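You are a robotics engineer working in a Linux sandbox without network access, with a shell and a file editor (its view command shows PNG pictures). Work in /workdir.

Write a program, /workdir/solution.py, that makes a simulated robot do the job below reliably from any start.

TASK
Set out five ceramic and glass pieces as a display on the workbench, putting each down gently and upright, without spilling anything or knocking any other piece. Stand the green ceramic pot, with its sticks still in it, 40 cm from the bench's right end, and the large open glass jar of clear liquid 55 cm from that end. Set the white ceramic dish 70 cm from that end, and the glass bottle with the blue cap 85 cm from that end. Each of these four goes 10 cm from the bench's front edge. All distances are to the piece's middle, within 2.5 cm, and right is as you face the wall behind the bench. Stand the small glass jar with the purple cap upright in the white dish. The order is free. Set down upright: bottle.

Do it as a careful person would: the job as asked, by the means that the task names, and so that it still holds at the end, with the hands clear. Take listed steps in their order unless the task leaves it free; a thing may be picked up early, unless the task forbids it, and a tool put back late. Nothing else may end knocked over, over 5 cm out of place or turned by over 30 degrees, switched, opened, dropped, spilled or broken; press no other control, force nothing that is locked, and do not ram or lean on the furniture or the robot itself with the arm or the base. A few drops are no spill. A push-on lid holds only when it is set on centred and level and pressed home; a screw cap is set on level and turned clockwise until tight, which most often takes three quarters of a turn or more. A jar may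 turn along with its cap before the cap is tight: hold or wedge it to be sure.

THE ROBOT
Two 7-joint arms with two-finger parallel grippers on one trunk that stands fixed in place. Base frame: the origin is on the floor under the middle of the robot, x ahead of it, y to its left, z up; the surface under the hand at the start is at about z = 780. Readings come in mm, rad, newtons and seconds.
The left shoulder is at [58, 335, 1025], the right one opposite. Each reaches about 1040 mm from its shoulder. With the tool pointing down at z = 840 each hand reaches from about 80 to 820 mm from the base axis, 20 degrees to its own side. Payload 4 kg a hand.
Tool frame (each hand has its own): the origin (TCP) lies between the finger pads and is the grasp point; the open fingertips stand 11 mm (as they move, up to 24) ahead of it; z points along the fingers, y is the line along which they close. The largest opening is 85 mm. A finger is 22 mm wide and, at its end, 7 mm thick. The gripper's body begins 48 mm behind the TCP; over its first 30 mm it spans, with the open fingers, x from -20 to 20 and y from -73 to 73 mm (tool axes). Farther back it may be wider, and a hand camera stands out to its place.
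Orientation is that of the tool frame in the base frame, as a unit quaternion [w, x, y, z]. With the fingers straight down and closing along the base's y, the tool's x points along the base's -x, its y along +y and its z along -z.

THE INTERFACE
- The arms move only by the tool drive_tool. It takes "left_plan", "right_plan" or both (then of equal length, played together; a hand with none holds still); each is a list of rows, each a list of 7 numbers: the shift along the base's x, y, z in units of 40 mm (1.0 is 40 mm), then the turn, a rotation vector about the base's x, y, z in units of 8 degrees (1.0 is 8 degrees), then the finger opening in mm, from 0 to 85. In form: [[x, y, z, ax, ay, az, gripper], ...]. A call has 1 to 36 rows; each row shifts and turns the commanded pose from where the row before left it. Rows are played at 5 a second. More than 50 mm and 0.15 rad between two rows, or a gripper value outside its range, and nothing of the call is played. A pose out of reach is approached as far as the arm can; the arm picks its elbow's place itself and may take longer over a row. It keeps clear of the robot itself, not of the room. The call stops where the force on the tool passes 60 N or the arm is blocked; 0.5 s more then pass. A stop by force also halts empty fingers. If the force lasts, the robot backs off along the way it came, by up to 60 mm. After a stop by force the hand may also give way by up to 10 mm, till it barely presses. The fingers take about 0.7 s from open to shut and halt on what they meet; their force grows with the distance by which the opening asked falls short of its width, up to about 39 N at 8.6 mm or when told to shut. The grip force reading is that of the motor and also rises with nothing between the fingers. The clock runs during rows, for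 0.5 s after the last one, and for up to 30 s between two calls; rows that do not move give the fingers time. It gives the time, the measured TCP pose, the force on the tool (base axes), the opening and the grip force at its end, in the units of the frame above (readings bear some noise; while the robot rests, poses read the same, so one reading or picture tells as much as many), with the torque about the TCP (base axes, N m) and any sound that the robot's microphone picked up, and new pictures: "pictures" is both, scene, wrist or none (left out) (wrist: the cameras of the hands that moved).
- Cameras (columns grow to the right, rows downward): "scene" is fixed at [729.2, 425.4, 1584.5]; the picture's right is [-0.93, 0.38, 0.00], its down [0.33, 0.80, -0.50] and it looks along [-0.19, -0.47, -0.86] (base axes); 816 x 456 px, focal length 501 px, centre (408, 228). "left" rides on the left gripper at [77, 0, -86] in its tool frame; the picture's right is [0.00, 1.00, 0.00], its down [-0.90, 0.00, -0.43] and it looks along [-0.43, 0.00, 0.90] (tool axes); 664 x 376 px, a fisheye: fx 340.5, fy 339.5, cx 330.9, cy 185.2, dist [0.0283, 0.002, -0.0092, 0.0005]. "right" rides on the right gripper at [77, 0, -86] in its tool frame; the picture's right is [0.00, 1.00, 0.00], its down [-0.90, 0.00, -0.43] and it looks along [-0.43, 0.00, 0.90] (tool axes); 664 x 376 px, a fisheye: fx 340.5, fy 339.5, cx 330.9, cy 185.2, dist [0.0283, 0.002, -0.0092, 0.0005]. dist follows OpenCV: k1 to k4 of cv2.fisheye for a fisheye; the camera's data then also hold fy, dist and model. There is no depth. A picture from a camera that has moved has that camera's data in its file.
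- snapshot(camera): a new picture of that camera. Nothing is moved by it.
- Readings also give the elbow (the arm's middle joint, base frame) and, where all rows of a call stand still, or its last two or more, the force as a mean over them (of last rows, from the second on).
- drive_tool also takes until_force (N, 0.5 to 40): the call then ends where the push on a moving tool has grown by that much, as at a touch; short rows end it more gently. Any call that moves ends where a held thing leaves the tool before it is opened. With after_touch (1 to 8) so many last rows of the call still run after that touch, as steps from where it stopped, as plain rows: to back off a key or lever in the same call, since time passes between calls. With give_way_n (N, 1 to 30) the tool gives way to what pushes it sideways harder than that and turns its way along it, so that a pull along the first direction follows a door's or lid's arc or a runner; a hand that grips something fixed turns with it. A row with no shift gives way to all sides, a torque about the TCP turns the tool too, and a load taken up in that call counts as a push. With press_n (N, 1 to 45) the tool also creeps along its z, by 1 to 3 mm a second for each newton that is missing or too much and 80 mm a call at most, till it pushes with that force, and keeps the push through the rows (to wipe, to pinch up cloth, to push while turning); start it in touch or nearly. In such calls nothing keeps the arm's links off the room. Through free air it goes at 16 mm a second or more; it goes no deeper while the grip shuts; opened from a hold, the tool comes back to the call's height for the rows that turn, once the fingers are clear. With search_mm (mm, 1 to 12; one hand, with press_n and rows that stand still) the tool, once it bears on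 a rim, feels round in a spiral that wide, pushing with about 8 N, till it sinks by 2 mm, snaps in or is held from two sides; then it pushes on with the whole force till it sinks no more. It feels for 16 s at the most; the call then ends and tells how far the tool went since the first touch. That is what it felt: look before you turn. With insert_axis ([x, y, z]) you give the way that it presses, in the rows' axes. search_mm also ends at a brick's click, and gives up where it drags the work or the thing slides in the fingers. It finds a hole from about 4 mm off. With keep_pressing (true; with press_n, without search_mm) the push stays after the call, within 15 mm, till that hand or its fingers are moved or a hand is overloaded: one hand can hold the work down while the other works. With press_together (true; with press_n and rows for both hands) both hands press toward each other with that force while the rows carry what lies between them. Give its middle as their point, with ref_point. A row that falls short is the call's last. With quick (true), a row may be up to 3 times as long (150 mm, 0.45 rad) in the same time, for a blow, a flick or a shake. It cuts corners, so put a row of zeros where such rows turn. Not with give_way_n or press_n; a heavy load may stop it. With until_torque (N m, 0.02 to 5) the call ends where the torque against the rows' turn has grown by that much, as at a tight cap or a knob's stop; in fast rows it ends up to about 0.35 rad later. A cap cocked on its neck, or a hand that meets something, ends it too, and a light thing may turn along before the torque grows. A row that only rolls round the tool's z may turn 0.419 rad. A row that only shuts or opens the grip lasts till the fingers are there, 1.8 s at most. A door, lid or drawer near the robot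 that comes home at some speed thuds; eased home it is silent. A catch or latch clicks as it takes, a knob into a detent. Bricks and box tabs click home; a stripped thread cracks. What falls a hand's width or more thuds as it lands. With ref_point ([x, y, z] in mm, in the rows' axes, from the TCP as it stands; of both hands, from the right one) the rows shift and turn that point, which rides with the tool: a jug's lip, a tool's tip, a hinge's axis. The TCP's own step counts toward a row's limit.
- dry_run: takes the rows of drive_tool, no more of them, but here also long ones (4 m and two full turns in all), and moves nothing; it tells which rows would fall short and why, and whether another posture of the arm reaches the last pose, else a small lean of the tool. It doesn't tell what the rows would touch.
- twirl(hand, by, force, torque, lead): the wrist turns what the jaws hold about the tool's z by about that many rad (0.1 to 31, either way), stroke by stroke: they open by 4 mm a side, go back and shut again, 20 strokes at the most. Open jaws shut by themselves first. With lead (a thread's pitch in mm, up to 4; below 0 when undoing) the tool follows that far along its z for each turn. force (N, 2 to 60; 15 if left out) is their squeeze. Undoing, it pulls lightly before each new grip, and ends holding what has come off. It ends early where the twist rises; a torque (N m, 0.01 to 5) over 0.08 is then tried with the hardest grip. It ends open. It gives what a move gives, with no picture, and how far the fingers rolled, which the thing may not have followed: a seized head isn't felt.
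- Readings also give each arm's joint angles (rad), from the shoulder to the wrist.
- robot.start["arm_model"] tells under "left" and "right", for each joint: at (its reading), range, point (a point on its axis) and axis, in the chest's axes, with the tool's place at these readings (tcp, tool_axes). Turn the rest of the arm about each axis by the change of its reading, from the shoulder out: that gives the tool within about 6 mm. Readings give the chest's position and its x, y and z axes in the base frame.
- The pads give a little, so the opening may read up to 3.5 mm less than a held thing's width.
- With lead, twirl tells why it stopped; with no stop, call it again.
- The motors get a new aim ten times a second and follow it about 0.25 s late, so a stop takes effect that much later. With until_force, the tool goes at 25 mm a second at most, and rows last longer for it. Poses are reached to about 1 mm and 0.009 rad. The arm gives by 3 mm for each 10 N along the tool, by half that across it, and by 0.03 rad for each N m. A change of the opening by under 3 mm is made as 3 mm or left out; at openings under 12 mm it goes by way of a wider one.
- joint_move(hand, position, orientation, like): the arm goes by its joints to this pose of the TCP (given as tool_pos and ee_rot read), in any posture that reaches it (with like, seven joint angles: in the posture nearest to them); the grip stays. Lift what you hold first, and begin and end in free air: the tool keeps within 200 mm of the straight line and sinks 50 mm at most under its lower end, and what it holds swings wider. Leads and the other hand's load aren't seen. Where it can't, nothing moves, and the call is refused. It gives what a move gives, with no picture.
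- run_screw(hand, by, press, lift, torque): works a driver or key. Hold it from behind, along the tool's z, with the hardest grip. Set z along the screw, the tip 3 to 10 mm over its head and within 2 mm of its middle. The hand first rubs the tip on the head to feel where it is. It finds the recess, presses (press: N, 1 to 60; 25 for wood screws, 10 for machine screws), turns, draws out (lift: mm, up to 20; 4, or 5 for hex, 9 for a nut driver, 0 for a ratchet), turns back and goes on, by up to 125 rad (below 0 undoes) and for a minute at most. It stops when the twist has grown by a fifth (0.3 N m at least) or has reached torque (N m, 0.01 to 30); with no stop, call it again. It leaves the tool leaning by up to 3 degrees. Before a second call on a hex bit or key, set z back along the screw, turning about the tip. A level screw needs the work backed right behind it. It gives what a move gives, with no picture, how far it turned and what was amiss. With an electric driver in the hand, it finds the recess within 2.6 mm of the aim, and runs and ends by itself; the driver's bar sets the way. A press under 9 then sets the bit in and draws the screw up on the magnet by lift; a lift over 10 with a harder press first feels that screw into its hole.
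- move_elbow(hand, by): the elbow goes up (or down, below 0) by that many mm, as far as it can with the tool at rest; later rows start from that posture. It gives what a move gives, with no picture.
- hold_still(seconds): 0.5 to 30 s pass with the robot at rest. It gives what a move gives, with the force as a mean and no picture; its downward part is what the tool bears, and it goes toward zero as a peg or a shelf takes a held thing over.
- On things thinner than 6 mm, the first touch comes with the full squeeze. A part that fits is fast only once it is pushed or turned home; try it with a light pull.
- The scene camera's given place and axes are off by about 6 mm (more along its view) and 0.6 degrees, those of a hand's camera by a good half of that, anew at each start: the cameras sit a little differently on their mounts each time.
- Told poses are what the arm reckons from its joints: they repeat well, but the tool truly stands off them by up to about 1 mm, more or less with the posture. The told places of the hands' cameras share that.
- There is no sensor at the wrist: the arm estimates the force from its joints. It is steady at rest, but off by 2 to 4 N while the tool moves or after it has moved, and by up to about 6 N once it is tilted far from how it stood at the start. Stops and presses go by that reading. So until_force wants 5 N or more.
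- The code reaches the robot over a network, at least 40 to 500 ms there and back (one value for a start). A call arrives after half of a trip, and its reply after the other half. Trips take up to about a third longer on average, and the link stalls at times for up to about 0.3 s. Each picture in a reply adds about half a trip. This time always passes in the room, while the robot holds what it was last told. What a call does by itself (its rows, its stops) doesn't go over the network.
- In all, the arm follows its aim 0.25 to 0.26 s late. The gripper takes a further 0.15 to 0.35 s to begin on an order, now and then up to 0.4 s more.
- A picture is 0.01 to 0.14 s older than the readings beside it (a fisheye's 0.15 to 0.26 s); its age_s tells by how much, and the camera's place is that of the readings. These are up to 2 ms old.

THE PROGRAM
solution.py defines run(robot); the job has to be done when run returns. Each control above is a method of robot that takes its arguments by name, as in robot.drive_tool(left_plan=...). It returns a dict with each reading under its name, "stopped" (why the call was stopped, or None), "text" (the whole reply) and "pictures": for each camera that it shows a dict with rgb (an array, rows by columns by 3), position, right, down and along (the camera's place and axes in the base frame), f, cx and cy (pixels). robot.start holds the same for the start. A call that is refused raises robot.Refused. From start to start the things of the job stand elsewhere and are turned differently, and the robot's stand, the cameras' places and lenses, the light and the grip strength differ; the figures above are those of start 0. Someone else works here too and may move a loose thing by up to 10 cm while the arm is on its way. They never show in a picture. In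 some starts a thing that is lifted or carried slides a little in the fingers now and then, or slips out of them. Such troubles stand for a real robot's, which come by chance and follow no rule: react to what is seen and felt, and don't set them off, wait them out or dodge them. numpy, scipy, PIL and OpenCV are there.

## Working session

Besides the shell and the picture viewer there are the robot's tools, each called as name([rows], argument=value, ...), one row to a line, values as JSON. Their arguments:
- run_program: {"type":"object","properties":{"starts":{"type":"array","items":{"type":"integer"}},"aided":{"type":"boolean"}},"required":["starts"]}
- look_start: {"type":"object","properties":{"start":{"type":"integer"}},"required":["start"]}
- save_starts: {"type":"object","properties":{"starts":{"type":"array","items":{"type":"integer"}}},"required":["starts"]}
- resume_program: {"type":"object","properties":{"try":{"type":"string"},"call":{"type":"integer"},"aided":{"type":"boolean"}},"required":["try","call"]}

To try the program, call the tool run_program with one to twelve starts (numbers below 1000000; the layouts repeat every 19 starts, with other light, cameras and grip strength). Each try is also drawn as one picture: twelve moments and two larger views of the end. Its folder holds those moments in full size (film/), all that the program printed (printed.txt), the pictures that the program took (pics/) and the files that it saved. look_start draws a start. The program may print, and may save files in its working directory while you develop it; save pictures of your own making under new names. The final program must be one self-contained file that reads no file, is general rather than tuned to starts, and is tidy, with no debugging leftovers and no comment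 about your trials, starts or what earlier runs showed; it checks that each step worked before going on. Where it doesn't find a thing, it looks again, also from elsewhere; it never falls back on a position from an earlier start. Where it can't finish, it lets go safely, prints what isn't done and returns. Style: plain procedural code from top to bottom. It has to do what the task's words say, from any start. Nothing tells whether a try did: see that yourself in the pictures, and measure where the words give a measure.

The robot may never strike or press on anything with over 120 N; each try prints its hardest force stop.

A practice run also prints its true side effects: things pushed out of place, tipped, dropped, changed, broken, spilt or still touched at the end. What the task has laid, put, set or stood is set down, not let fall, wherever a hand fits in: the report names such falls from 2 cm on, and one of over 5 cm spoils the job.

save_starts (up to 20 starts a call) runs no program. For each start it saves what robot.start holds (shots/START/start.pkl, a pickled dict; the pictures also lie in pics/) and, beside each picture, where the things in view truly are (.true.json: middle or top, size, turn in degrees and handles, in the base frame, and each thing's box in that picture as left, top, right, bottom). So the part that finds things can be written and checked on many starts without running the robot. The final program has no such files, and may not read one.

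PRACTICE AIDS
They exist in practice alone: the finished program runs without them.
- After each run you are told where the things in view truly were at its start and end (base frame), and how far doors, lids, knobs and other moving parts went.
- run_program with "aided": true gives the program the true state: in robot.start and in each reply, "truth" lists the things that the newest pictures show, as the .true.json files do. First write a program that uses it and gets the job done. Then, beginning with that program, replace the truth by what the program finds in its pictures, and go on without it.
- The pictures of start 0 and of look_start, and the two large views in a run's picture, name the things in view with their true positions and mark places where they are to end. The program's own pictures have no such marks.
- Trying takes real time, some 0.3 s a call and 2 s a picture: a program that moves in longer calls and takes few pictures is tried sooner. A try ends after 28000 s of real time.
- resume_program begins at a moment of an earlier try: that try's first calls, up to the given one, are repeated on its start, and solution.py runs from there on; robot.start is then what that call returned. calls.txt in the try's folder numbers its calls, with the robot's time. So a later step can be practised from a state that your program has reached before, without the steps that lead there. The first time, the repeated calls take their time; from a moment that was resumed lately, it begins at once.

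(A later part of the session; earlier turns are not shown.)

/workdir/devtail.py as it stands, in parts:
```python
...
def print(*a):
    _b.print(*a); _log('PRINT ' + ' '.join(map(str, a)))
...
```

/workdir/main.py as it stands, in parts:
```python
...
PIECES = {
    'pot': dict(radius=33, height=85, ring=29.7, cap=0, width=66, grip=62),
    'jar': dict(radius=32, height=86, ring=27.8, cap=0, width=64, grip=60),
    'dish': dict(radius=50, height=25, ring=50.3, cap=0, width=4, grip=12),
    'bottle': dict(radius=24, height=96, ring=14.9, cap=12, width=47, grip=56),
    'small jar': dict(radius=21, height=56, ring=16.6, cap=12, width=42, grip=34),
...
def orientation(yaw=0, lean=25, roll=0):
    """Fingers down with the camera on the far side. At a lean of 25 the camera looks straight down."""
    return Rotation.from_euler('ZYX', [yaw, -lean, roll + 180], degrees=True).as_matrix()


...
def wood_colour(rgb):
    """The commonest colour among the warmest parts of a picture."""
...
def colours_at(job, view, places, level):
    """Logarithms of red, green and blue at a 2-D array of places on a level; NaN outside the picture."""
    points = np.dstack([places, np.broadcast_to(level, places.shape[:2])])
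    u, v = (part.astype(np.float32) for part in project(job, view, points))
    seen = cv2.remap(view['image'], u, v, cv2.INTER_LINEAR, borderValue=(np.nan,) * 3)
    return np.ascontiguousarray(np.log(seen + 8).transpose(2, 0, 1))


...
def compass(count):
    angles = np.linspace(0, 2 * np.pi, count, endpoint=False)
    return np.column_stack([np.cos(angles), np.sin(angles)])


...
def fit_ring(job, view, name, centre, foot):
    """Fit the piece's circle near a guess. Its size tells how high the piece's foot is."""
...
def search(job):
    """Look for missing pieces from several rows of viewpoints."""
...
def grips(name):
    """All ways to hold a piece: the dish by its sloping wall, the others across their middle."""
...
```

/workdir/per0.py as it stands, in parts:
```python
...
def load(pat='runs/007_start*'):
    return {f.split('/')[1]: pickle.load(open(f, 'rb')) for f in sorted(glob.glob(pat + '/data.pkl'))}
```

```bash
cd /workdir && cat > slides.py <<'EOF'
import re,sys,glob
for f in sorted(sum((glob.glob(f'runs/{a}*/trace.txt') for a in sys.argv[1:]),[])):
    out=[];name=None;pick=None;ws=[];last=None
    for l in open(f):
        m=re.search(r"next_move: \('([a-z ]+)'",l)
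        if m: name=m.group(1)
        m=re.search(r"drive: (.) n(\d+) \[([-\d.]+), ([-\d.]+), ([-\d.]+)\].* w([\d.]+) F",l)
        if not m: continue
        n,z,w=int(m.group(2)),float(m.group(5)),float(m.group(6))
        if n==1 and last and w<last[1]-1: pick=z;ws=[w]
        elif n==1 and last and w>last[1]+3 and pick:
            out.append(f"{name}: dz{z-pick:+.1f} w{ws[0]}/{min(ws)}/{max(ws)}");pick=None
        elif pick: ws.append(w)
        last=(z,w)
    print(f.split('/')[1],' | '.join(out))
EOF
python3 slides.py 009; cat runs/009_start65/calls.txt | sed -n 60,90p | cut -c1-200; grep -h "survey" runs/009*/trace.txt | cut -c1-120
```

```text
009_start59 pot: dz+0.1 w66.0/66.0/66.0 | jar: dz-0.1 w63.2/63.2/63.2 | dish: dz+0.1 w5.2/5.2/5.2 | bottle: dz-0.2 w46.4/46.4/46.4 | small jar: dz+4.3 w42.0/42.0/42.0
009_start60 pot: dz+0.3 w66.0/66.0/66.0 | jar: dz+0.6 w63.6/63.6/63.6 | dish: dz+0.2 w5.7/5.7/5.7 | bottle: dz+0.0 w46.8/46.8/46.8 | small jar: dz+4.2 w42.0/42.0/42.0
009_start61 pot: dz+0.8 w65.9/65.9/65.9 | jar: dz+0.6 w63.6/63.6/63.6 | dish: dz-0.1 w3.6/3.6/3.6 | bottle: dz+0.2 w46.4/46.4/46.4 | small jar: dz+4.0 w42.0/42.0/42.0
009_start62 pot: dz+0.0 w66.0/66.0/66.0 | jar: dz+0.5 w63.9/63.9/63.9 | dish: dz-0.3 w5.3/5.3/5.3 | bottle: dz-0.2 w46.8/46.8/46.8 | small jar: dz+3.7 w40.3/40.3/40.3
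009_start63 pot: dz+0.2 w65.9/65.9/65.9 | jar: dz+0.5 w62.3/62.3/62.3 | dish: dz-0.4 w4.8/4.8/4.8 | bottle: dz+0.1 w46.7/46.7/46.7 | small jar: dz+4.2 w42.0/42.0/42.0
009_start64 pot: dz+0.1 w65.9/65.9/65.9 | jar: dz+0.4 w64.0/64.0/64.0 | dish: dz-0.3 w4.4/4.4/4.4 | bottle: dz-0.1 w46.7/46.7/46.7 | small jar: dz+4.2 w42.0/42.0/42.0
009_start65 pot: dz+0.0 w66.0/66.0/66.0 | jar: dz+17.6 w62.7/62.5/62.7 | dish: dz+0.0 w0.0/0.0/0.0 | dish: dz+0.0 w5.5/5.3/5.5 | bottle: dz+0.0 w46.9/46.9/46.9 | small jar: dz+3.8 w42.0/42.0/42.0
009_start66 pot: dz+0.0 w66.1/66.1/66.1 | jar: dz+0.3 w63.1/63.1/63.1 | dish: dz+0.0 w0.0/0.0/0.0 | dish: dz+0.0 w5.7/5.7/5.7 | bottle: dz+0.0 w46.7/46.7/46.7 | small jar: dz+3.7 w42.2/42.2/42.2
009_start67 pot: dz+0.2 w66.0/66.0/66.0 | jar: dz-0.2 w64.0/64.0/64.0 | dish: dz-0.1 w3.6/3.6/3.6 | bottle: dz+0.1 w46.8/46.8/46.8 | small jar: dz+4.0 w42.0/42.0/42.0
009_start68 pot: dz+0.2 w66.0/66.0/66.0 | jar: dz+0.2 w63.9/63.9/63.9 | dish: dz+0.0 w3.2/3.2/3.2 | bottle: dz+0.2 w46.0/46.0/46.0 | small jar: dz+4.0 w42.1/42.1/42.1
60 111.6 s drive_tool
61 113.5 s drive_tool
62 114.8 s drive_tool
63 115.0 s snapshot
64 117.5 s drive_tool
65 117.7 s snapshot
66 122.6 s joint_move
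67 125.7 s drive_tool
68 126.0 s snapshot
69 129.3 s drive_tool
70 132.0 s drive_tool
71 132.2 s snapshot
72 133.7 s drive_tool
73 138.0 s drive_tool
74 139.5 s drive_tool
75 140.8 s drive_tool
76 142.3 s drive_tool
77 144.7 s drive_tool
78 147.2 s drive_tool
79 150.1 s drive_tool
80 150.3 s snapshot
81 153.2 s drive_tool
82 153.4 s snapshot
83 157.8 s drive_tool
84 160.5 s drive_tool
85 160.7 s snapshot
86 162.5 s drive_tool
87 166.8 s drive_tool
88 168.1 s drive_tool
89 169.5 s drive_tool
90 171.2 s drive_tool
[  38.0] survey: True top 776.9 corner [ 477.27215198 -681.93374741] left [0.00218676 0.99999761] mount {'left': array([
[  39.5] survey: True top 780.2 corner [ 431.01212871 -780.53537656] left [-7.46756689e-04  9.99999721e-01] mount {'left
[  39.2] survey: True top 779.1 corner [ 480.84093619 -731.18886241] left [-0.00225247  0.99999746] mount {'left': array
[  38.6] survey: True top 779.5 corner [ 529.0517158  -779.45186329] left [0.00246447 0.99999696] mount {'left': array([
[  39.1] survey: True top 781.2 corner [ 479.70528017 -780.02953596] left [0.00269032 0.99999638] mount {'left': array([
[  38.9] survey: True top 777.8 corner [ 431.26454281 -729.82846788] left [-0.0012104   0.99999927] mount {'left': array
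[  38.5] survey: True top 778.6 corner [ 531.13340787 -730.01871958] left [-0.00192225  0.99999815] mount {'left': array
[  39.1] survey: True top 778.4 corner [ 530.51327506 -729.65020945] left [2.83258392e-05 1.00000000e+00] mount {'left':
[  43.9] survey: True top 778.3 corner [ 478.8860286  -729.61724304] left [0.00226187 0.99999744] mount {'left': array([
[  37.6] survey: True top 779.4 corner [ 430.93082318 -678.06980586] left [-7.21329506e-04  9.99999740e-01] mount {'left
```

```bash
cd /workdir && sed -n 36,62p runs/009_start65/trace.txt | sed 's/ *\(left\|right\) j.*//' | cut -c1-200; ls runs/009_start65/pics | head -60 | tr '\n' ' '; sed -n 40,63p runs/009_start65/calls.txt
```

```text
[  78.0] drive: r n8 [631.1, -329.6, 902.2] y0 l22 r0 w80.3 F[-0.3, 0.5, 0.0] M[0.08, 0.01, -0.35]
[  80.1] drive: r n7 [630.6, -329.5, 980.2] y0 l22 r0 w80.3 F[-0.1, 0.6, 0.1] M[-0.08, 0.02, -0.25]
[  81.4] drive: r n3 [591.4, -329.7, 981.3] y-0 l25 r0 w85.1 F[0.6, -0.3, 0.1] M[0.13, 0.06, -0.15]
[  81.4] notice: r pot[631.2, -329.2] f779.4 s0.89 a2;
[  81.4] next_move: ('jar', array([ 630.07598773, -179.8275111 ]))
[  84.0] drive: r n7 [589.2, -179.6, 979.0] y-0 l25 r-0 w85.1 F[0.3, -0.4, -0.8] M[0.22, 0.0, -0.12]
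[  84.0] notice: r pot[632.3, -330.2] f780.0 s0.86 a34; jar[663.9, -54.7] f778.8 s1.00 a31;
[  86.5] drive: r n6 [624.1, -54.3, 980.2] y-0 l25 r0 w85.1 F[-0.2, -0.2, 0.2] M[0.15, -0.19, -0.11]
[  86.5] notice: r jar[663.9, -54.8] f780.3 s1.00 a2; dish[611.1, 153.0] f780.7 s1.00 a37;
[  88.2] drive: r n3 [664.4, -55.0, 979.9] y-0 l22 r0 w85.1 F[-0.8, 0.1, 0.2] M[-0.01, -0.1, -0.15]
[  90.4] drive: r n7 [663.7, -55.1, 904.7] y0 l22 r-0 w85.1 F[0.4, 1.0, 0.2] M[-0.04, 0.01, -0.13]
[  90.4] notice: r jar[664.2, -55.5] f779.9 s1.00 a14;
[  92.1] drive: r n3 [663.8, -55.2, 904.4] y-0 l22 r0 w85.1 F[-0.8, 0.5, 0.3] M[-0.01, -0.07, -0.14]
[  97.0] drive: r n21 [664.4, -55.5, 840.7] y-0 l22 r0 w85.1 F[-0.8, -0.2, 1.4] M[0.0, -0.12, -0.07] {'until_force': 9}
[  98.3] drive: r n1 [664.4, -55.5, 840.8] y-0 l22 r0 w70.4 F[-0.9, -0.3, 1.4] M[0.01, -0.13, -0.06]
[ 100.3] drive: r n1 [664.4, -55.3, 841.0] y-0 l22 r0 w62.7 F[-0.8, -0.8, 3.8] M[0.13, -0.07, -0.07]
[ 102.2] drive: r n5 [663.9, -55.3, 858.3] y-0 l22 r-0 w62.5 F[-0.9, -0.6, 1.5] M[0.0, -0.04, -0.25]
[ 102.2] notice: r 
[ 105.7] drive: r n12 [629.7, -179.4, 858.4] y-0 l22 r0 w62.5 F[-0.2, 2.0, 2.0] M[0.22, 0.04, -0.13]
[ 105.7] notice: r 
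[ 107.9] drive: r n30 [628.8, -180.4, 858.5] y-0 l22 r-0 w62.5 F[-1.1, 0.1, 1.5] M[0.15, 0.05, -0.12] {'until_force': 5} stopped in row 6 (right hand): the force on the tool changed by as muc
[ 109.2] drive: r n1 [629.8, -179.7, 858.6] y0 l22 r0 w78.1 F[-0.6, -0.3, 0.9] M[0.08, 0.09, -0.08]
[ 111.6] drive: r n8 [630.3, -180.0, 918.3] y0 l22 r0 w78.1 F[-0.5, 0.1, -0.2] M[0.03, 0.0, -0.22]
[ 113.5] drive: r n6 [629.6, -180.3, 980.7] y0 l22 r0 w78.1 F[-0.7, -0.6, -0.2] M[0.14, -0.02, -0.14]
[ 114.8] drive: r n3 [590.1, -179.6, 979.9] y0 l25 r-0 w85.1 F[-0.1, 0.3, -0.6] M[0.05, 0.05, -0.21]
[ 114.8] notice: r pot[631.9, -329.9] f779.6 s0.86 a34; jar[628.7, -181.3] f780.4 s1.00 a2;
[ 114.8] next_move: ('dish', array([629.7876508 , -29.82778823]))
000_left.json 000_left.png 000_right.json 000_right.png 000_scene.json 000_scene.png 006_right.json 006_right.png 009_right.json 009_right.png 011_right.json 011_right.png 014_right.json 014_right.png 018_left.json 018_left.png 020_left.json 020_left.png 023_left.json 023_left.png 025_left.json 025_left.png 029_right.json 029_right.png 031_right.json 031_right.png 035_right.json 035_right.png 042_right.json 042_right.png 045_right.json 045_right.png 054_right.json 054_right.png 057_right.json 057_right.png 059_right.json 059_right.png 063_right.json 063_right.png 071_right.json 071_right.png 073_right.json 073_right.png 081_right.json 081_right.png 083_right.json 083_right.png 087_left.json 087_left.png 091_left.json 091_left.png 102_left.json 102_left.png 104_left.json 104_left.png 108_left.json 108_left.png 115_left.json 115_left.png 40 80.1 s drive_tool
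41 81.4 s drive_tool
42 81.6 s snapshot
43 84.0 s drive_tool
44 84.2 s snapshot
45 86.5 s drive_tool
46 86.7 s snapshot
47 88.2 s drive_tool
48 90.4 s drive_tool
49 90.6 s snapshot
50 92.1 s drive_tool
51 97.0 s drive_tool
52 98.3 s drive_tool
53 100.3 s drive_tool
54 102.2 s drive_tool
55 102.4 s snapshot
56 105.7 s drive_tool
57 105.9 s snapshot
58 107.9 s drive_tool
59 109.2 s drive_tool
60 111.6 s drive_tool
61 113.5 s drive_tool
62 114.8 s drive_tool
63 115.0 s snapshot
```

```bash
cd /workdir && cat > sheet.py <<'EOF'
import sys,cv2,numpy as np
out,cols,scale=sys.argv[1],int(sys.argv[2]),float(sys.argv[3])
ims=[]
for f in sys.argv[4:]:
    im=cv2.imread(f); im=cv2.resize(im,(int(664*scale),int(376*scale)),interpolation=cv2.INTER_AREA)
    cv2.putText(im,'/'.join(f.split('/')[1::2]),(4,14),0,0.45,(0,255,255),1); ims.append(im)
while len(ims)%cols: ims.append(ims[0]*0)
cv2.imwrite(out,np.vstack([np.hstack(ims[i:i+cols]) for i in range(0,len(ims),cols)]))
EOF
ls runs/009_start62/pics | grep png | tr '\n' ' '; python3 sheet.py pics/s.png 2 1 runs/009_start65/pics/054_right.png runs/009_start65/pics/057_right.png runs/009_start65/pics/059_right.png runs/009_start65/pics/045_right.png
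```

```text
000_left.png 000_right.png 000_scene.png 006_right.png 008_right.png 011_right.png 013_right.png 017_left.png 019_left.png 022_left.png 024_left.png 028_right.png 030_right.png 034_right.png 041_right.png 044_right.png 053_right.png 055_right.png 058_right.png 062_right.png 069_right.png 072_right.png 081_right.png 083_right.png 087_left.png 091_left.png 098_left.png 100_left.png 109_left.png 111_left.png 113_left.png 117_left.png 124_left.png 126_left.png 134_left.png 137_left.png 139_left.png 142_left.png 149_left.png 151_left.png 154_left.png 162_left.png 165_right.png 167_right.png 169_right.png 172_right.png 174_right.png 
```

View /workdir/pics/s.png

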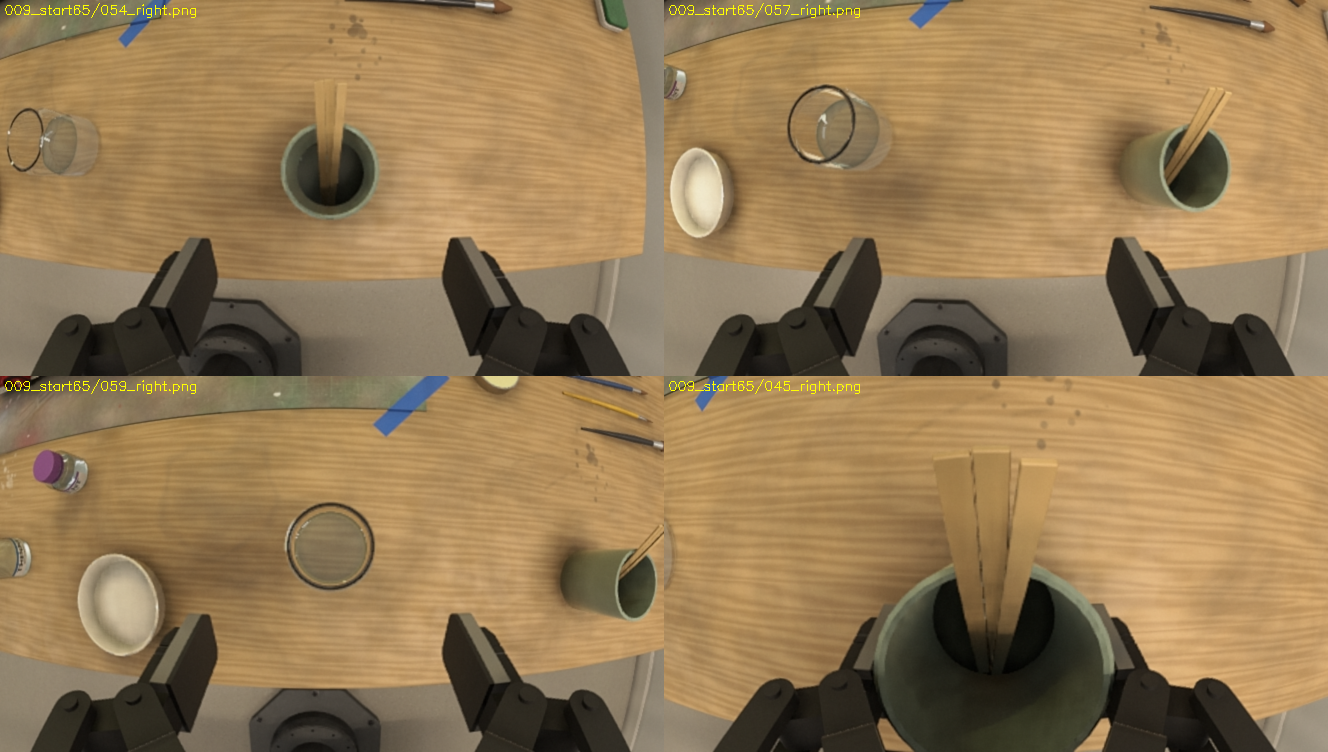

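```bash
cd /workdir && python3 sheet.py pics/s.png 2 1 runs/009_start65/pics/071_right.png runs/009_start65/pics/073_right.png runs/009_start62/pics/069_right.png runs/009_start62/pics/072_right.png
```

```text
(no output)
```

View /workdir/pics/s.png

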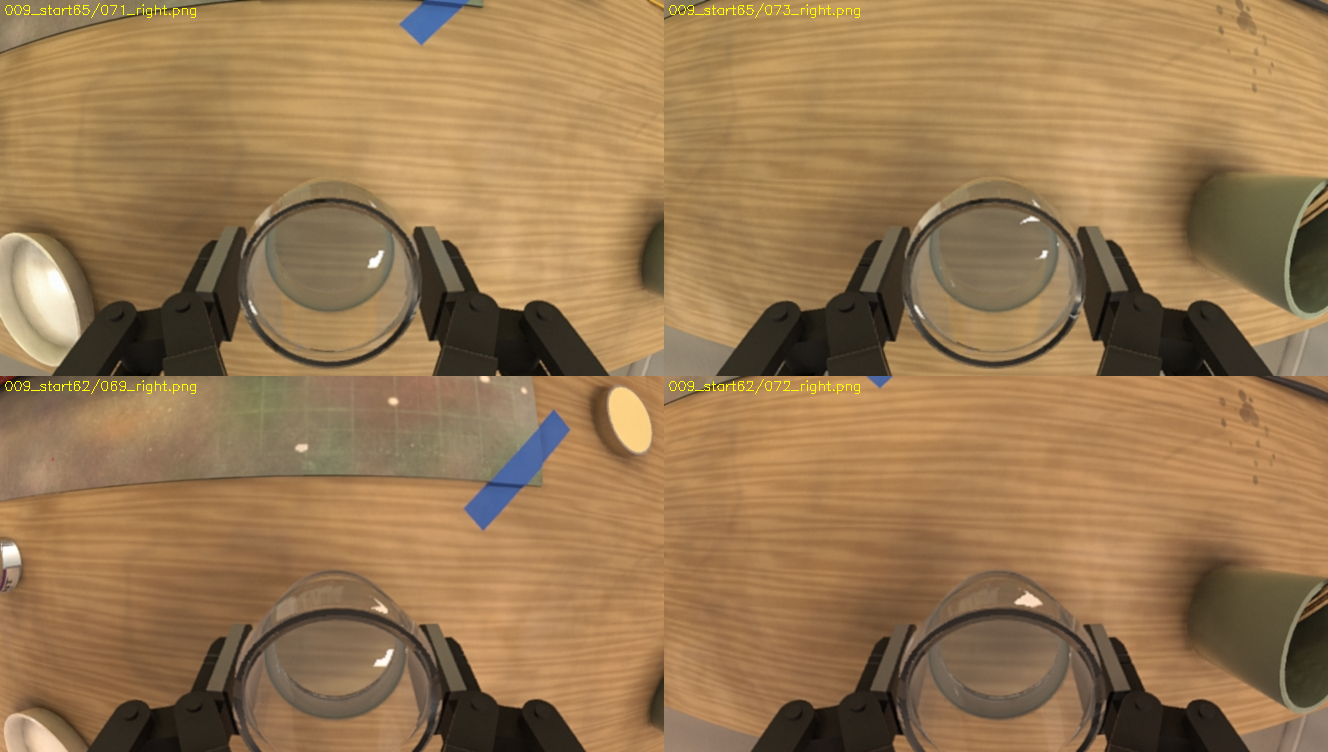

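```bash
cd /workdir && cat runs/009_start65/pics/071_right.json; cat > off3.py <<'EOF'
import main as m, numpy as np, re, glob, json, cv2, sys
def load_view(f):
    j=json.load(open(f.replace('.png','.json')))
    pic={k:(np.array(v) if isinstance(v,list) else v) for k,v in j.items()}
    pic['rgb']=cv2.imread(f)[...,::-1].copy()
    hand=f[:-4].split('_')[-1]
    rgb=pic['rgb'].astype(np.float32)
    return dict(pic,image=rgb*(m.WOOD/m.wood_colour(rgb)),hand=hand,axes=np.array([pic['right'],pic['down'],pic['along']]))
def events(d):
    pics=[f for f in sorted(glob.glob(d+'/pics/*.png')) if not '/000_' in f]
    L=open(d+'/trace.txt').read().splitlines()
    i=[k for k,l in enumerate(L) if 'survey:' in l][0]
    nums=[np.array([float(x) for x in a.split(',')]) for a in re.findall(r'array\(\[([^\]]*)\]',L[i])]
    job=dict(top=780.,mount={'left':nums[0],'right':nums[1]})
    n=sum('notice:' in l for l in L[i:]); pics=pics[-n:]
    ev=[];k=0
    for l in L[i:]:
        mm=re.search(r"next_move: \('([a-z ]+)'",l)
        if mm: name=mm.group(1); closed=None
        mm=re.search(r"drive: (.) n(\d+) \[([-\d.]+), ([-\d.]+), ([-\d.]+)\] y([-\d]+) l([-\d]+) r([-\d]+) w([\d.]+) F",l)
        if mm:
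            p=np.array([float(mm.group(a)) for a in (3,4,5)]); w=float(mm.group(9)); ang=[float(mm.group(a)) for a in (6,7,8)]
            if mm.group(2)=='1': closed=p if abs(w-m.PIECES[name]['width'])<4.5 else None
        if 'notice:' in l:
            ev.append(dict(f=pics[k],name=name,p=p,closed=closed,ang=ang)); k+=1
    return job,ev
if __name__=='__main__':
  for d in sorted(glob.glob('runs/009_start*')):
    job,ev=events(d); out={}
    for e in ev:
        if e['closed'] is None: continue
        v=load_view(e['f']); name=e['name']
        g=min(m.grips(name),key=lambda g:np.abs(g['axes']-m.orientation(*e['ang'])).max())
        foot=e['p']-g['offset']
        fit=m.fit_ring(job,v,name,foot[:2],foot[2])
        out.setdefault(name,[]).append('None' if not fit else f"{np.round([*(fit['scaled_place']-foot[:2]),fit['foot']-foot[2]],1).tolist()}s{fit['share']:.2f}".replace(' ',''))
    print(d[-2:],' | '.join(f"{n[:3]} "+' '.join(o) for n,o in out.items()))
EOF
python3 off3.py
```

```text
{"position": [702.6, -55.6, 967.7], "right": [-0.002, -1.0, 0.0022], "down": [-0.9982, 0.0022, 0.0606], "along": [-0.0606, -0.0021, -0.9982], "f": 340.5, "cx": 330.9, "cy": 185.2, "fy": 339.5, "dist": [0.0283, 0.002, -0.0092, 0.0005], "model": "fisheye", "age_s": 0.192}59 pot [0.9,0.3,2.4]s0.54 [0.9,0.1,2.3]s0.51 | jar [1.1,0.0,0.3]s0.61 [1.1,-0.0,0.7]s0.60 | dis [-0.1,-1.7,-1.6]s0.67 [-0.9,-2.0,-0.7]s0.64 | bot [0.1,-0.1,-3.3]s0.54 [-0.7,0.4,-4.1]s0.59 | sma [-1.8,-0.3,-6.1]s1.00 [-1.0,-0.1,-5.2]s0.99 [-2.2,-0.1,-6.7]s0.94
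60 pot [1.2,-1.2,-0.5]s0.29 [1.7,0.2,8.3]s0.43 | jar [-1.6,-0.2,-1.5]s0.43 [-1.9,-0.1,-1.2]s0.44 | dis [-1.0,-1.7,1.2]s0.60 [-0.9,-1.5,1.5]s0.63 | bot [-0.1,-0.4,-1.0]s0.92 [-0.2,-0.5,-1.9]s0.81 [0.5,-0.3,-0.2]s0.84 | sma [-0.9,-0.7,-2.1]s1.00 [-0.9,-0.5,-2.0]s0.99 [-0.8,-0.4,-1.8]s0.94
61 pot [-0.9,-0.1,-0.7]s0.50 [-0.6,-0.5,-0.7]s0.48 | jar [-0.6,0.3,-1.3]s0.46 [-0.5,0.1,-1.3]s0.48 | dis [0.2,1.9,1.1]s0.63 [0.4,1.8,0.3]s0.63 | bot [-0.7,0.1,-3.9]s0.86 [-1.1,-0.0,-4.3]s0.84 [-0.1,0.4,-3.0]s0.83 | sma [-0.9,-0.5,-4.9]s1.00 [-1.0,-0.5,-4.9]s1.00 [-0.8,-0.2,-5.1]s0.97
62 pot [0.2,-0.0,-1.3]s0.43 [0.0,0.2,-1.1]s0.49 | jar [1.3,0.2,4.7]s0.53 [1.4,0.3,4.4]s0.46 | dis [-0.3,1.6,4.2]s0.64 [-0.6,1.7,3.7]s0.66 | bot [1.2,1.0,-1.6]s0.57 [0.3,0.9,-2.2]s0.58 | sma [-0.2,0.2,-1.0]s0.93 [-0.2,0.4,-0.5]s0.94 [-0.9,0.4,-1.8]s0.82
63 pot [1.2,0.2,3.4]s0.51 [1.1,-0.1,3.5]s0.46 | jar [0.7,-0.7,1.1]s0.59 [0.6,-0.8,1.2]s0.56 | dis [-2.3,-3.6,2.5]s0.63 [-1.1,-2.4,1.5]s0.64 | bot [-0.1,0.8,-0.9]s0.66 [0.6,0.6,-0.7]s0.62 [0.4,-0.1,-0.8]s0.57 | sma [-2.5,0.2,-2.5]s0.99 [-2.4,-0.5,-2.5]s0.99 [-2.9,-0.1,-3.7]s0.96
64 pot [-0.6,-0.8,0.1]s0.62 [-0.7,-1.1,1.3]s0.51 | jar [-1.2,-0.6,-0.7]s0.52 [-0.8,-0.3,-0.4]s0.52 | dis [-1.8,-2.3,-0.1]s0.64 [-1.3,-1.9,1.0]s0.62 | bot [1.4,0.3,-2.4]s0.72 [2.1,0.5,-1.9]s0.70 | sma [0.9,0.4,-2.9]s1.00 [0.8,0.2,-2.7]s0.97 [-0.3,0.4,-4.3]s0.87
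65 pot [0.1,-0.5,-1.0]s0.57 [-0.1,-0.6,-0.8]s0.52 | jar [1.4,-0.5,3.6]s0.40 [0.9,-1.3,3.1]s0.48 | dis [-2.5,-1.0,1.9]s0.63 [-2.0,-0.5,1.5]s0.63 | bot [0.7,-0.3,-0.1]s0.73 [1.0,-0.4,-0.1]s0.76 | sma [-0.8,-0.4,-2.2]s1.00 [-1.0,-0.7,-1.9]s0.98 [-1.4,-0.5,-3.5]s0.94
66 pot [-0.6,-0.4,-0.2]s0.47 [-0.5,-0.3,0.0]s0.42 | jar [-0.1,0.1,3.4]s0.57 [-0.0,0.2,3.8]s0.58 | dis [-1.4,-2.5,0.4]s0.66 [-1.5,-1.9,0.2]s0.64 | bot [-0.8,0.1,-1.8]s0.69 [-0.7,0.4,-2.0]s0.70 [0.3,0.3,-1.1]s0.69 | sma [-0.2,0.1,-2.6]s0.99 [-0.1,0.4,-2.3]s0.98 [-0.4,0.1,-3.2]s0.94
67 pot [0.6,-0.3,2.8]s0.51 [0.7,-0.3,0.8]s0.51 | jar [-0.3,-0.3,0.7]s0.50 [-0.3,-0.2,0.6]s0.49 | dis [-1.7,1.7,-0.4]s0.67 [-1.7,2.2,-0.2]s0.66 | bot [0.5,0.3,-3.5]s0.63 [0.7,0.4,-2.8]s0.64 | sma [-2.1,0.1,-3.8]s1.00 [-1.9,0.4,-4.0]s0.99 [-2.0,0.5,-4.4]s0.97
68 pot [1.4,-0.4,5.7]s0.40 [1.1,-0.6,1.6]s0.34 | jar [0.1,-0.6,0.4]s0.51 [-0.5,-0.9,-0.3]s0.51 | dis [-1.5,-3.0,2.5]s0.64 [-1.5,-2.4,2.5]s0.63 | bot [1.9,1.1,-1.8]s0.54 [1.3,0.4,-2.4]s0.54 | sma [0.7,0.7,-0.5]s0.99 [0.5,0.5,-0.7]s0.96 [-0.4,0.5,-2.0]s0.82
```

```bash
cd /workdir && python3 sheet.py pics/s.png 2 1 runs/009_start62/pics/{109,111,134,137,139,162}_left.png
```

```text
(no output)
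```

View /workdir/pics/s.png

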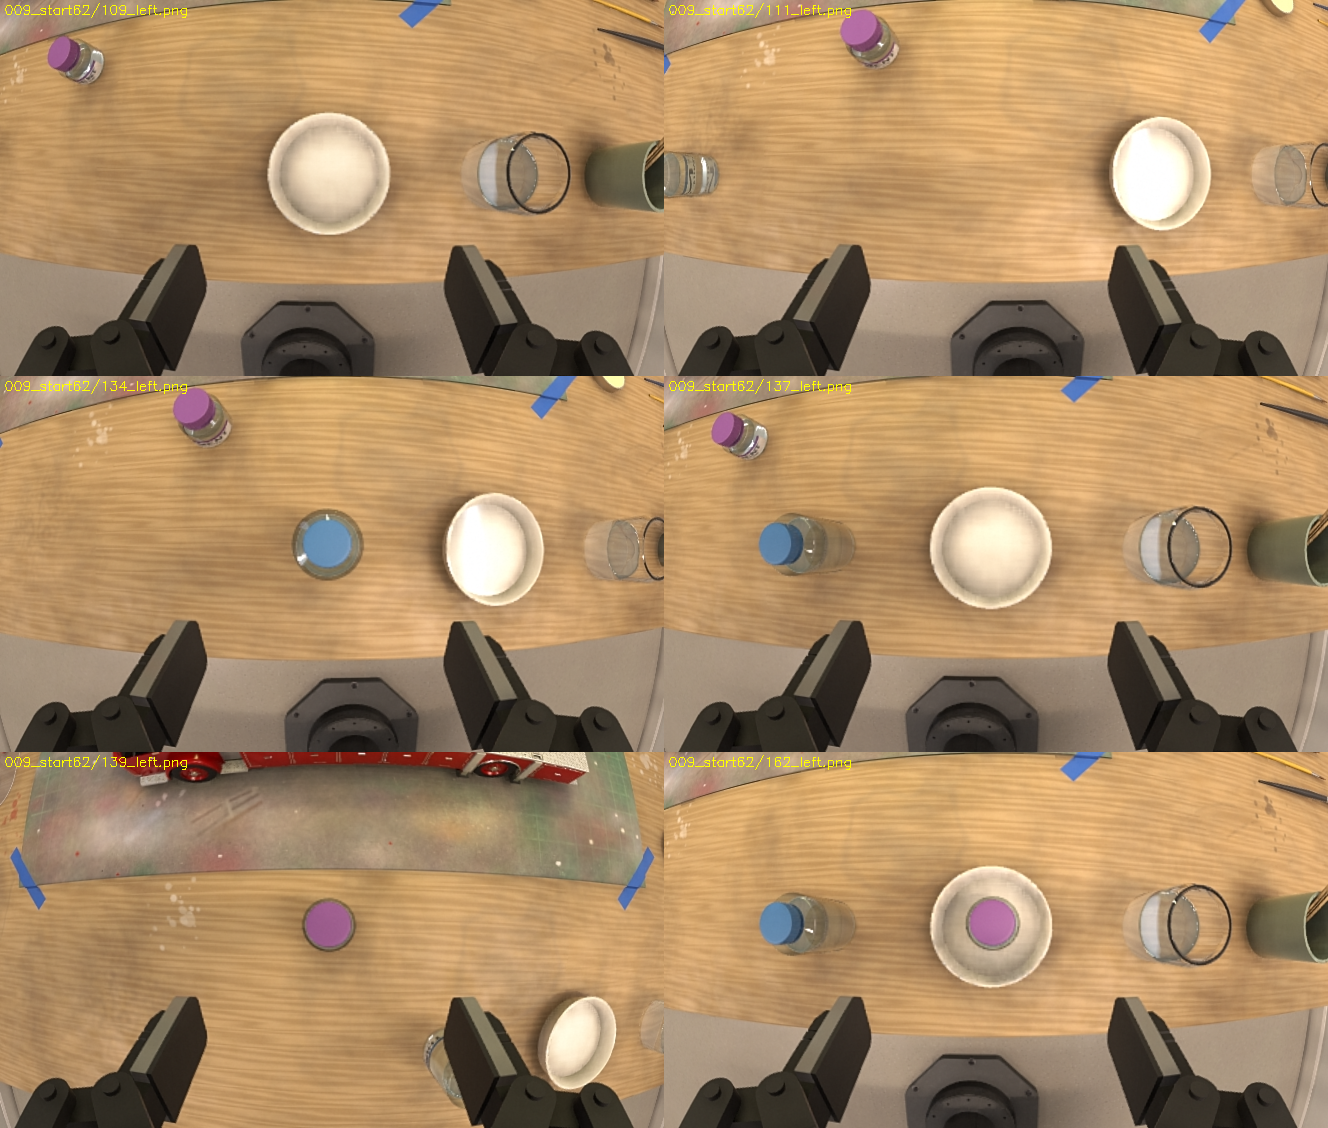

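```bash
cd /workdir && cat > off4.py <<'EOF'
import main as m, numpy as np, glob
from off3 import *
def outline(job,view,name,foot,W=5):
    piece=m.PIECES[name]
    places=foot[:2]+m.compass(90)[:,None]*(piece['ring']+np.arange(-W,W+.1,0.5))[:,None]
    c=m.colours_at(job,view,places,foot[2]+piece['height'])
    return c-c.mean(axis=2,keepdims=True)
def likeness(a,b):
    both=np.isfinite(a+b); return np.corrcoef(a[both],b[both])[0,1]
S={}
for d in sorted(glob.glob('runs/009_start*')):
    job,ev=events(d); ref={}
    for k,e in enumerate(ev):
        if e['closed'] is None: continue
        v=load_view(e['f']); name=e['name']
        g=min(m.grips(name),key=lambda g:np.abs(g['axes']-m.orientation(*e['ang'])).max())
        foot=e['p']-g['offset']
        if name not in ref:
            ref[name]=outline(job,v,name,foot)
            f0=e['closed']-g['offset']; f0[2]=780
            S.setdefault((name,'above'),[]).append([likeness(outline(job,load_view(ev[k-1]['f']),name,f0),outline(job,v,name,foot+[s,0,0])) for s in (0,2,3,5,8,12,17)])
            continue
        S.setdefault((name,'held'),[]).append([likeness(ref[name],outline(job,v,name,foot+[0,0,s])) for s in (0,2,3,5,8,12,17)])
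for k,s in sorted(S.items()):
    s=np.array(s); print(k,'min',s.min(0).round(2),'max',s.max(0).round(2))
print(np.array(S['jar','above'])[:,0].round(2))
EOF
python3 off4.py
```

```text
('bottle', 'above') min [ 0.34  0.33  0.33  0.26 -0.03 -0.19 -0.23] max [ 0.5   0.47  0.47  0.44  0.31  0.18 -0.01]
('bottle', 'held') min [0.58 0.64 0.56 0.43  nan  nan  nan] max [0.98 0.8  0.69 0.56  nan  nan  nan]
('dish', 'above') min [ 0.2   0.2   0.13  0.06  0.22 -0.02  0.03] max [0.41 0.37 0.39 0.4  0.38 0.28 0.19]
('dish', 'held') min [ 0.61  0.68  0.6   0.35  0.07 -0.07  0.02] max [0.95 0.91 0.83 0.61 0.37 0.16 0.14]
('jar', 'above') min [ 0.15 -0.03 -0.07 -0.14 -0.11 -0.07 -0.07] max [0.44 0.42 0.28 0.08 0.04 0.12 0.  ]
('jar', 'held') min [0.76 0.6  0.49 0.36 0.27 0.14 0.04] max [0.98 0.78 0.65 0.54 0.41 0.33 0.22]
('pot', 'above') min [ 0.32  0.2   0.12 -0.   -0.09  0.01  0.14] max [0.56 0.51 0.45 0.35 0.21 0.23 0.28]
('pot', 'held') min [0.89 0.76 0.7  0.57 0.37 0.3  0.24] max [0.98 0.93 0.87 0.74 0.62 0.53 0.49]
('small jar', 'above') min [ 0.2   0.16  0.11 -0.02 -0.15 -0.2  -0.13] max [0.31 0.31 0.3  0.23 0.11 0.06 0.06]
('small jar', 'held') min [0.81 0.62 0.52 0.36 0.32 0.31 0.26] max [0.99 0.87 0.78 0.64 0.52 0.47 0.5 ]
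[0.15 0.3  0.35 0.3  0.44 0.24 0.19 0.43 0.4  0.38]
numpy/lib/_function_base_impl.py:571: RuntimeWarning: Mean of empty slice.
  avg = a.mean(axis, **keepdims_kw)
numpy/_core/_methods.py:136: RuntimeWarning: invalid value encountered in divide
  ret = um.true_divide(
numpy/lib/_function_base_impl.py:3057: RuntimeWarning: Degrees of freedom <= 0 for slice
  c = cov(x, y, rowvar, dtype=dtype)
numpy/lib/_function_base_impl.py:2914: RuntimeWarning: divide by zero encountered in divide
  c *= np.true_divide(1, fact)
numpy/lib/_function_base_impl.py:2914: RuntimeWarning: invalid value encountered in multiply
  c *= np.true_divide(1, fact)
```

```bash
cd /workdir && cat > off4.py <<'EOF'
import main as m, numpy as np, glob, warnings
warnings.simplefilter('ignore')
from off3 import *
def outline(job,view,name,foot,W=5):
    piece=m.PIECES[name]
    places=foot[:2]+m.compass(90)[:,None]*(piece['ring']+np.arange(-W,W+.1,0.5))[:,None]
    c=m.colours_at(job,view,places,foot[2]+piece['height'])
    return c-c.mean(axis=2,keepdims=True)
def likeness(a,b):
    both=np.isfinite(a+b); return np.corrcoef(a[both],b[both])[0,1]
S={}
for d in sorted(glob.glob('runs/009_start*')):
    job,ev=events(d); ref={}
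    for k,e in enumerate(ev):
        if e['closed'] is None: continue
        v=load_view(e['f']); name=e['name']
        g=min(m.grips(name),key=lambda g:np.abs(g['axes']-m.orientation(*e['ang'])).max())
        if name not in ref:
            ref[name]=v,e['p']-g['offset']; continue
        v0,foot=ref[name]; o=outline(job,v0,name,foot)
        S.setdefault((name,'held'),[]).append([np.isfinite(o).mean()]+[likeness(o,outline(job,dict(v0,image=v['image']),name,foot-[0,0,s])) for s in (0,2,3,5,8,12,17)])
        if S[name,'held'][-1][1]<0.85: print(e['f'],name,e['ang'],np.round(S[name,'held'][-1],2))
for k,s in sorted(S.items()):
    s=np.array(s); print(k,'min',s.min(0).round(2),'max',s.max(0).round(2))
EOF
python3 off4.py;  python3 sheet.py pics/s.png 2 1 runs/009_start62/pics/{100,126,151,154}_left.png runs/009_start68/pics/12[3-9]_left.png
```

```text
runs/009_start64/pics/155_left.png small jar [0.0, 15.0, 0.0] [1.   0.81 0.7  0.63 0.49 0.35 0.2  0.15]
runs/009_start68/pics/127_left.png bottle [-0.0, 8.0, 0.0] [0.41 0.68 0.5  0.41 0.27 0.43 0.42 0.6 ]
('bottle', 'held') min [0.41 0.68 0.5  0.41 0.27 0.32 0.14 0.01] max [0.8  0.99 0.83 0.73 0.58 0.53 0.51 0.6 ]
('dish', 'held') min [ 1.    0.93  0.71  0.57  0.37  0.17  0.09 -0.05] max [1.   0.98 0.86 0.78 0.6  0.42 0.3  0.14]
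('jar', 'held') min [0.66 0.92 0.61 0.47 0.35 0.28 0.12 0.04] max [0.79 0.99 0.84 0.75 0.64 0.49 0.39 0.33]
('pot', 'held') min [0.66 0.95 0.82 0.73 0.61 0.47 0.33 0.19] max [0.79 0.99 0.95 0.91 0.86 0.79 0.7  0.64]
('small jar', 'held') min [0.82 0.81 0.7  0.61 0.43 0.28 0.2  0.14] max [1.   0.99 0.89 0.81 0.7  0.58 0.46 0.34]
```

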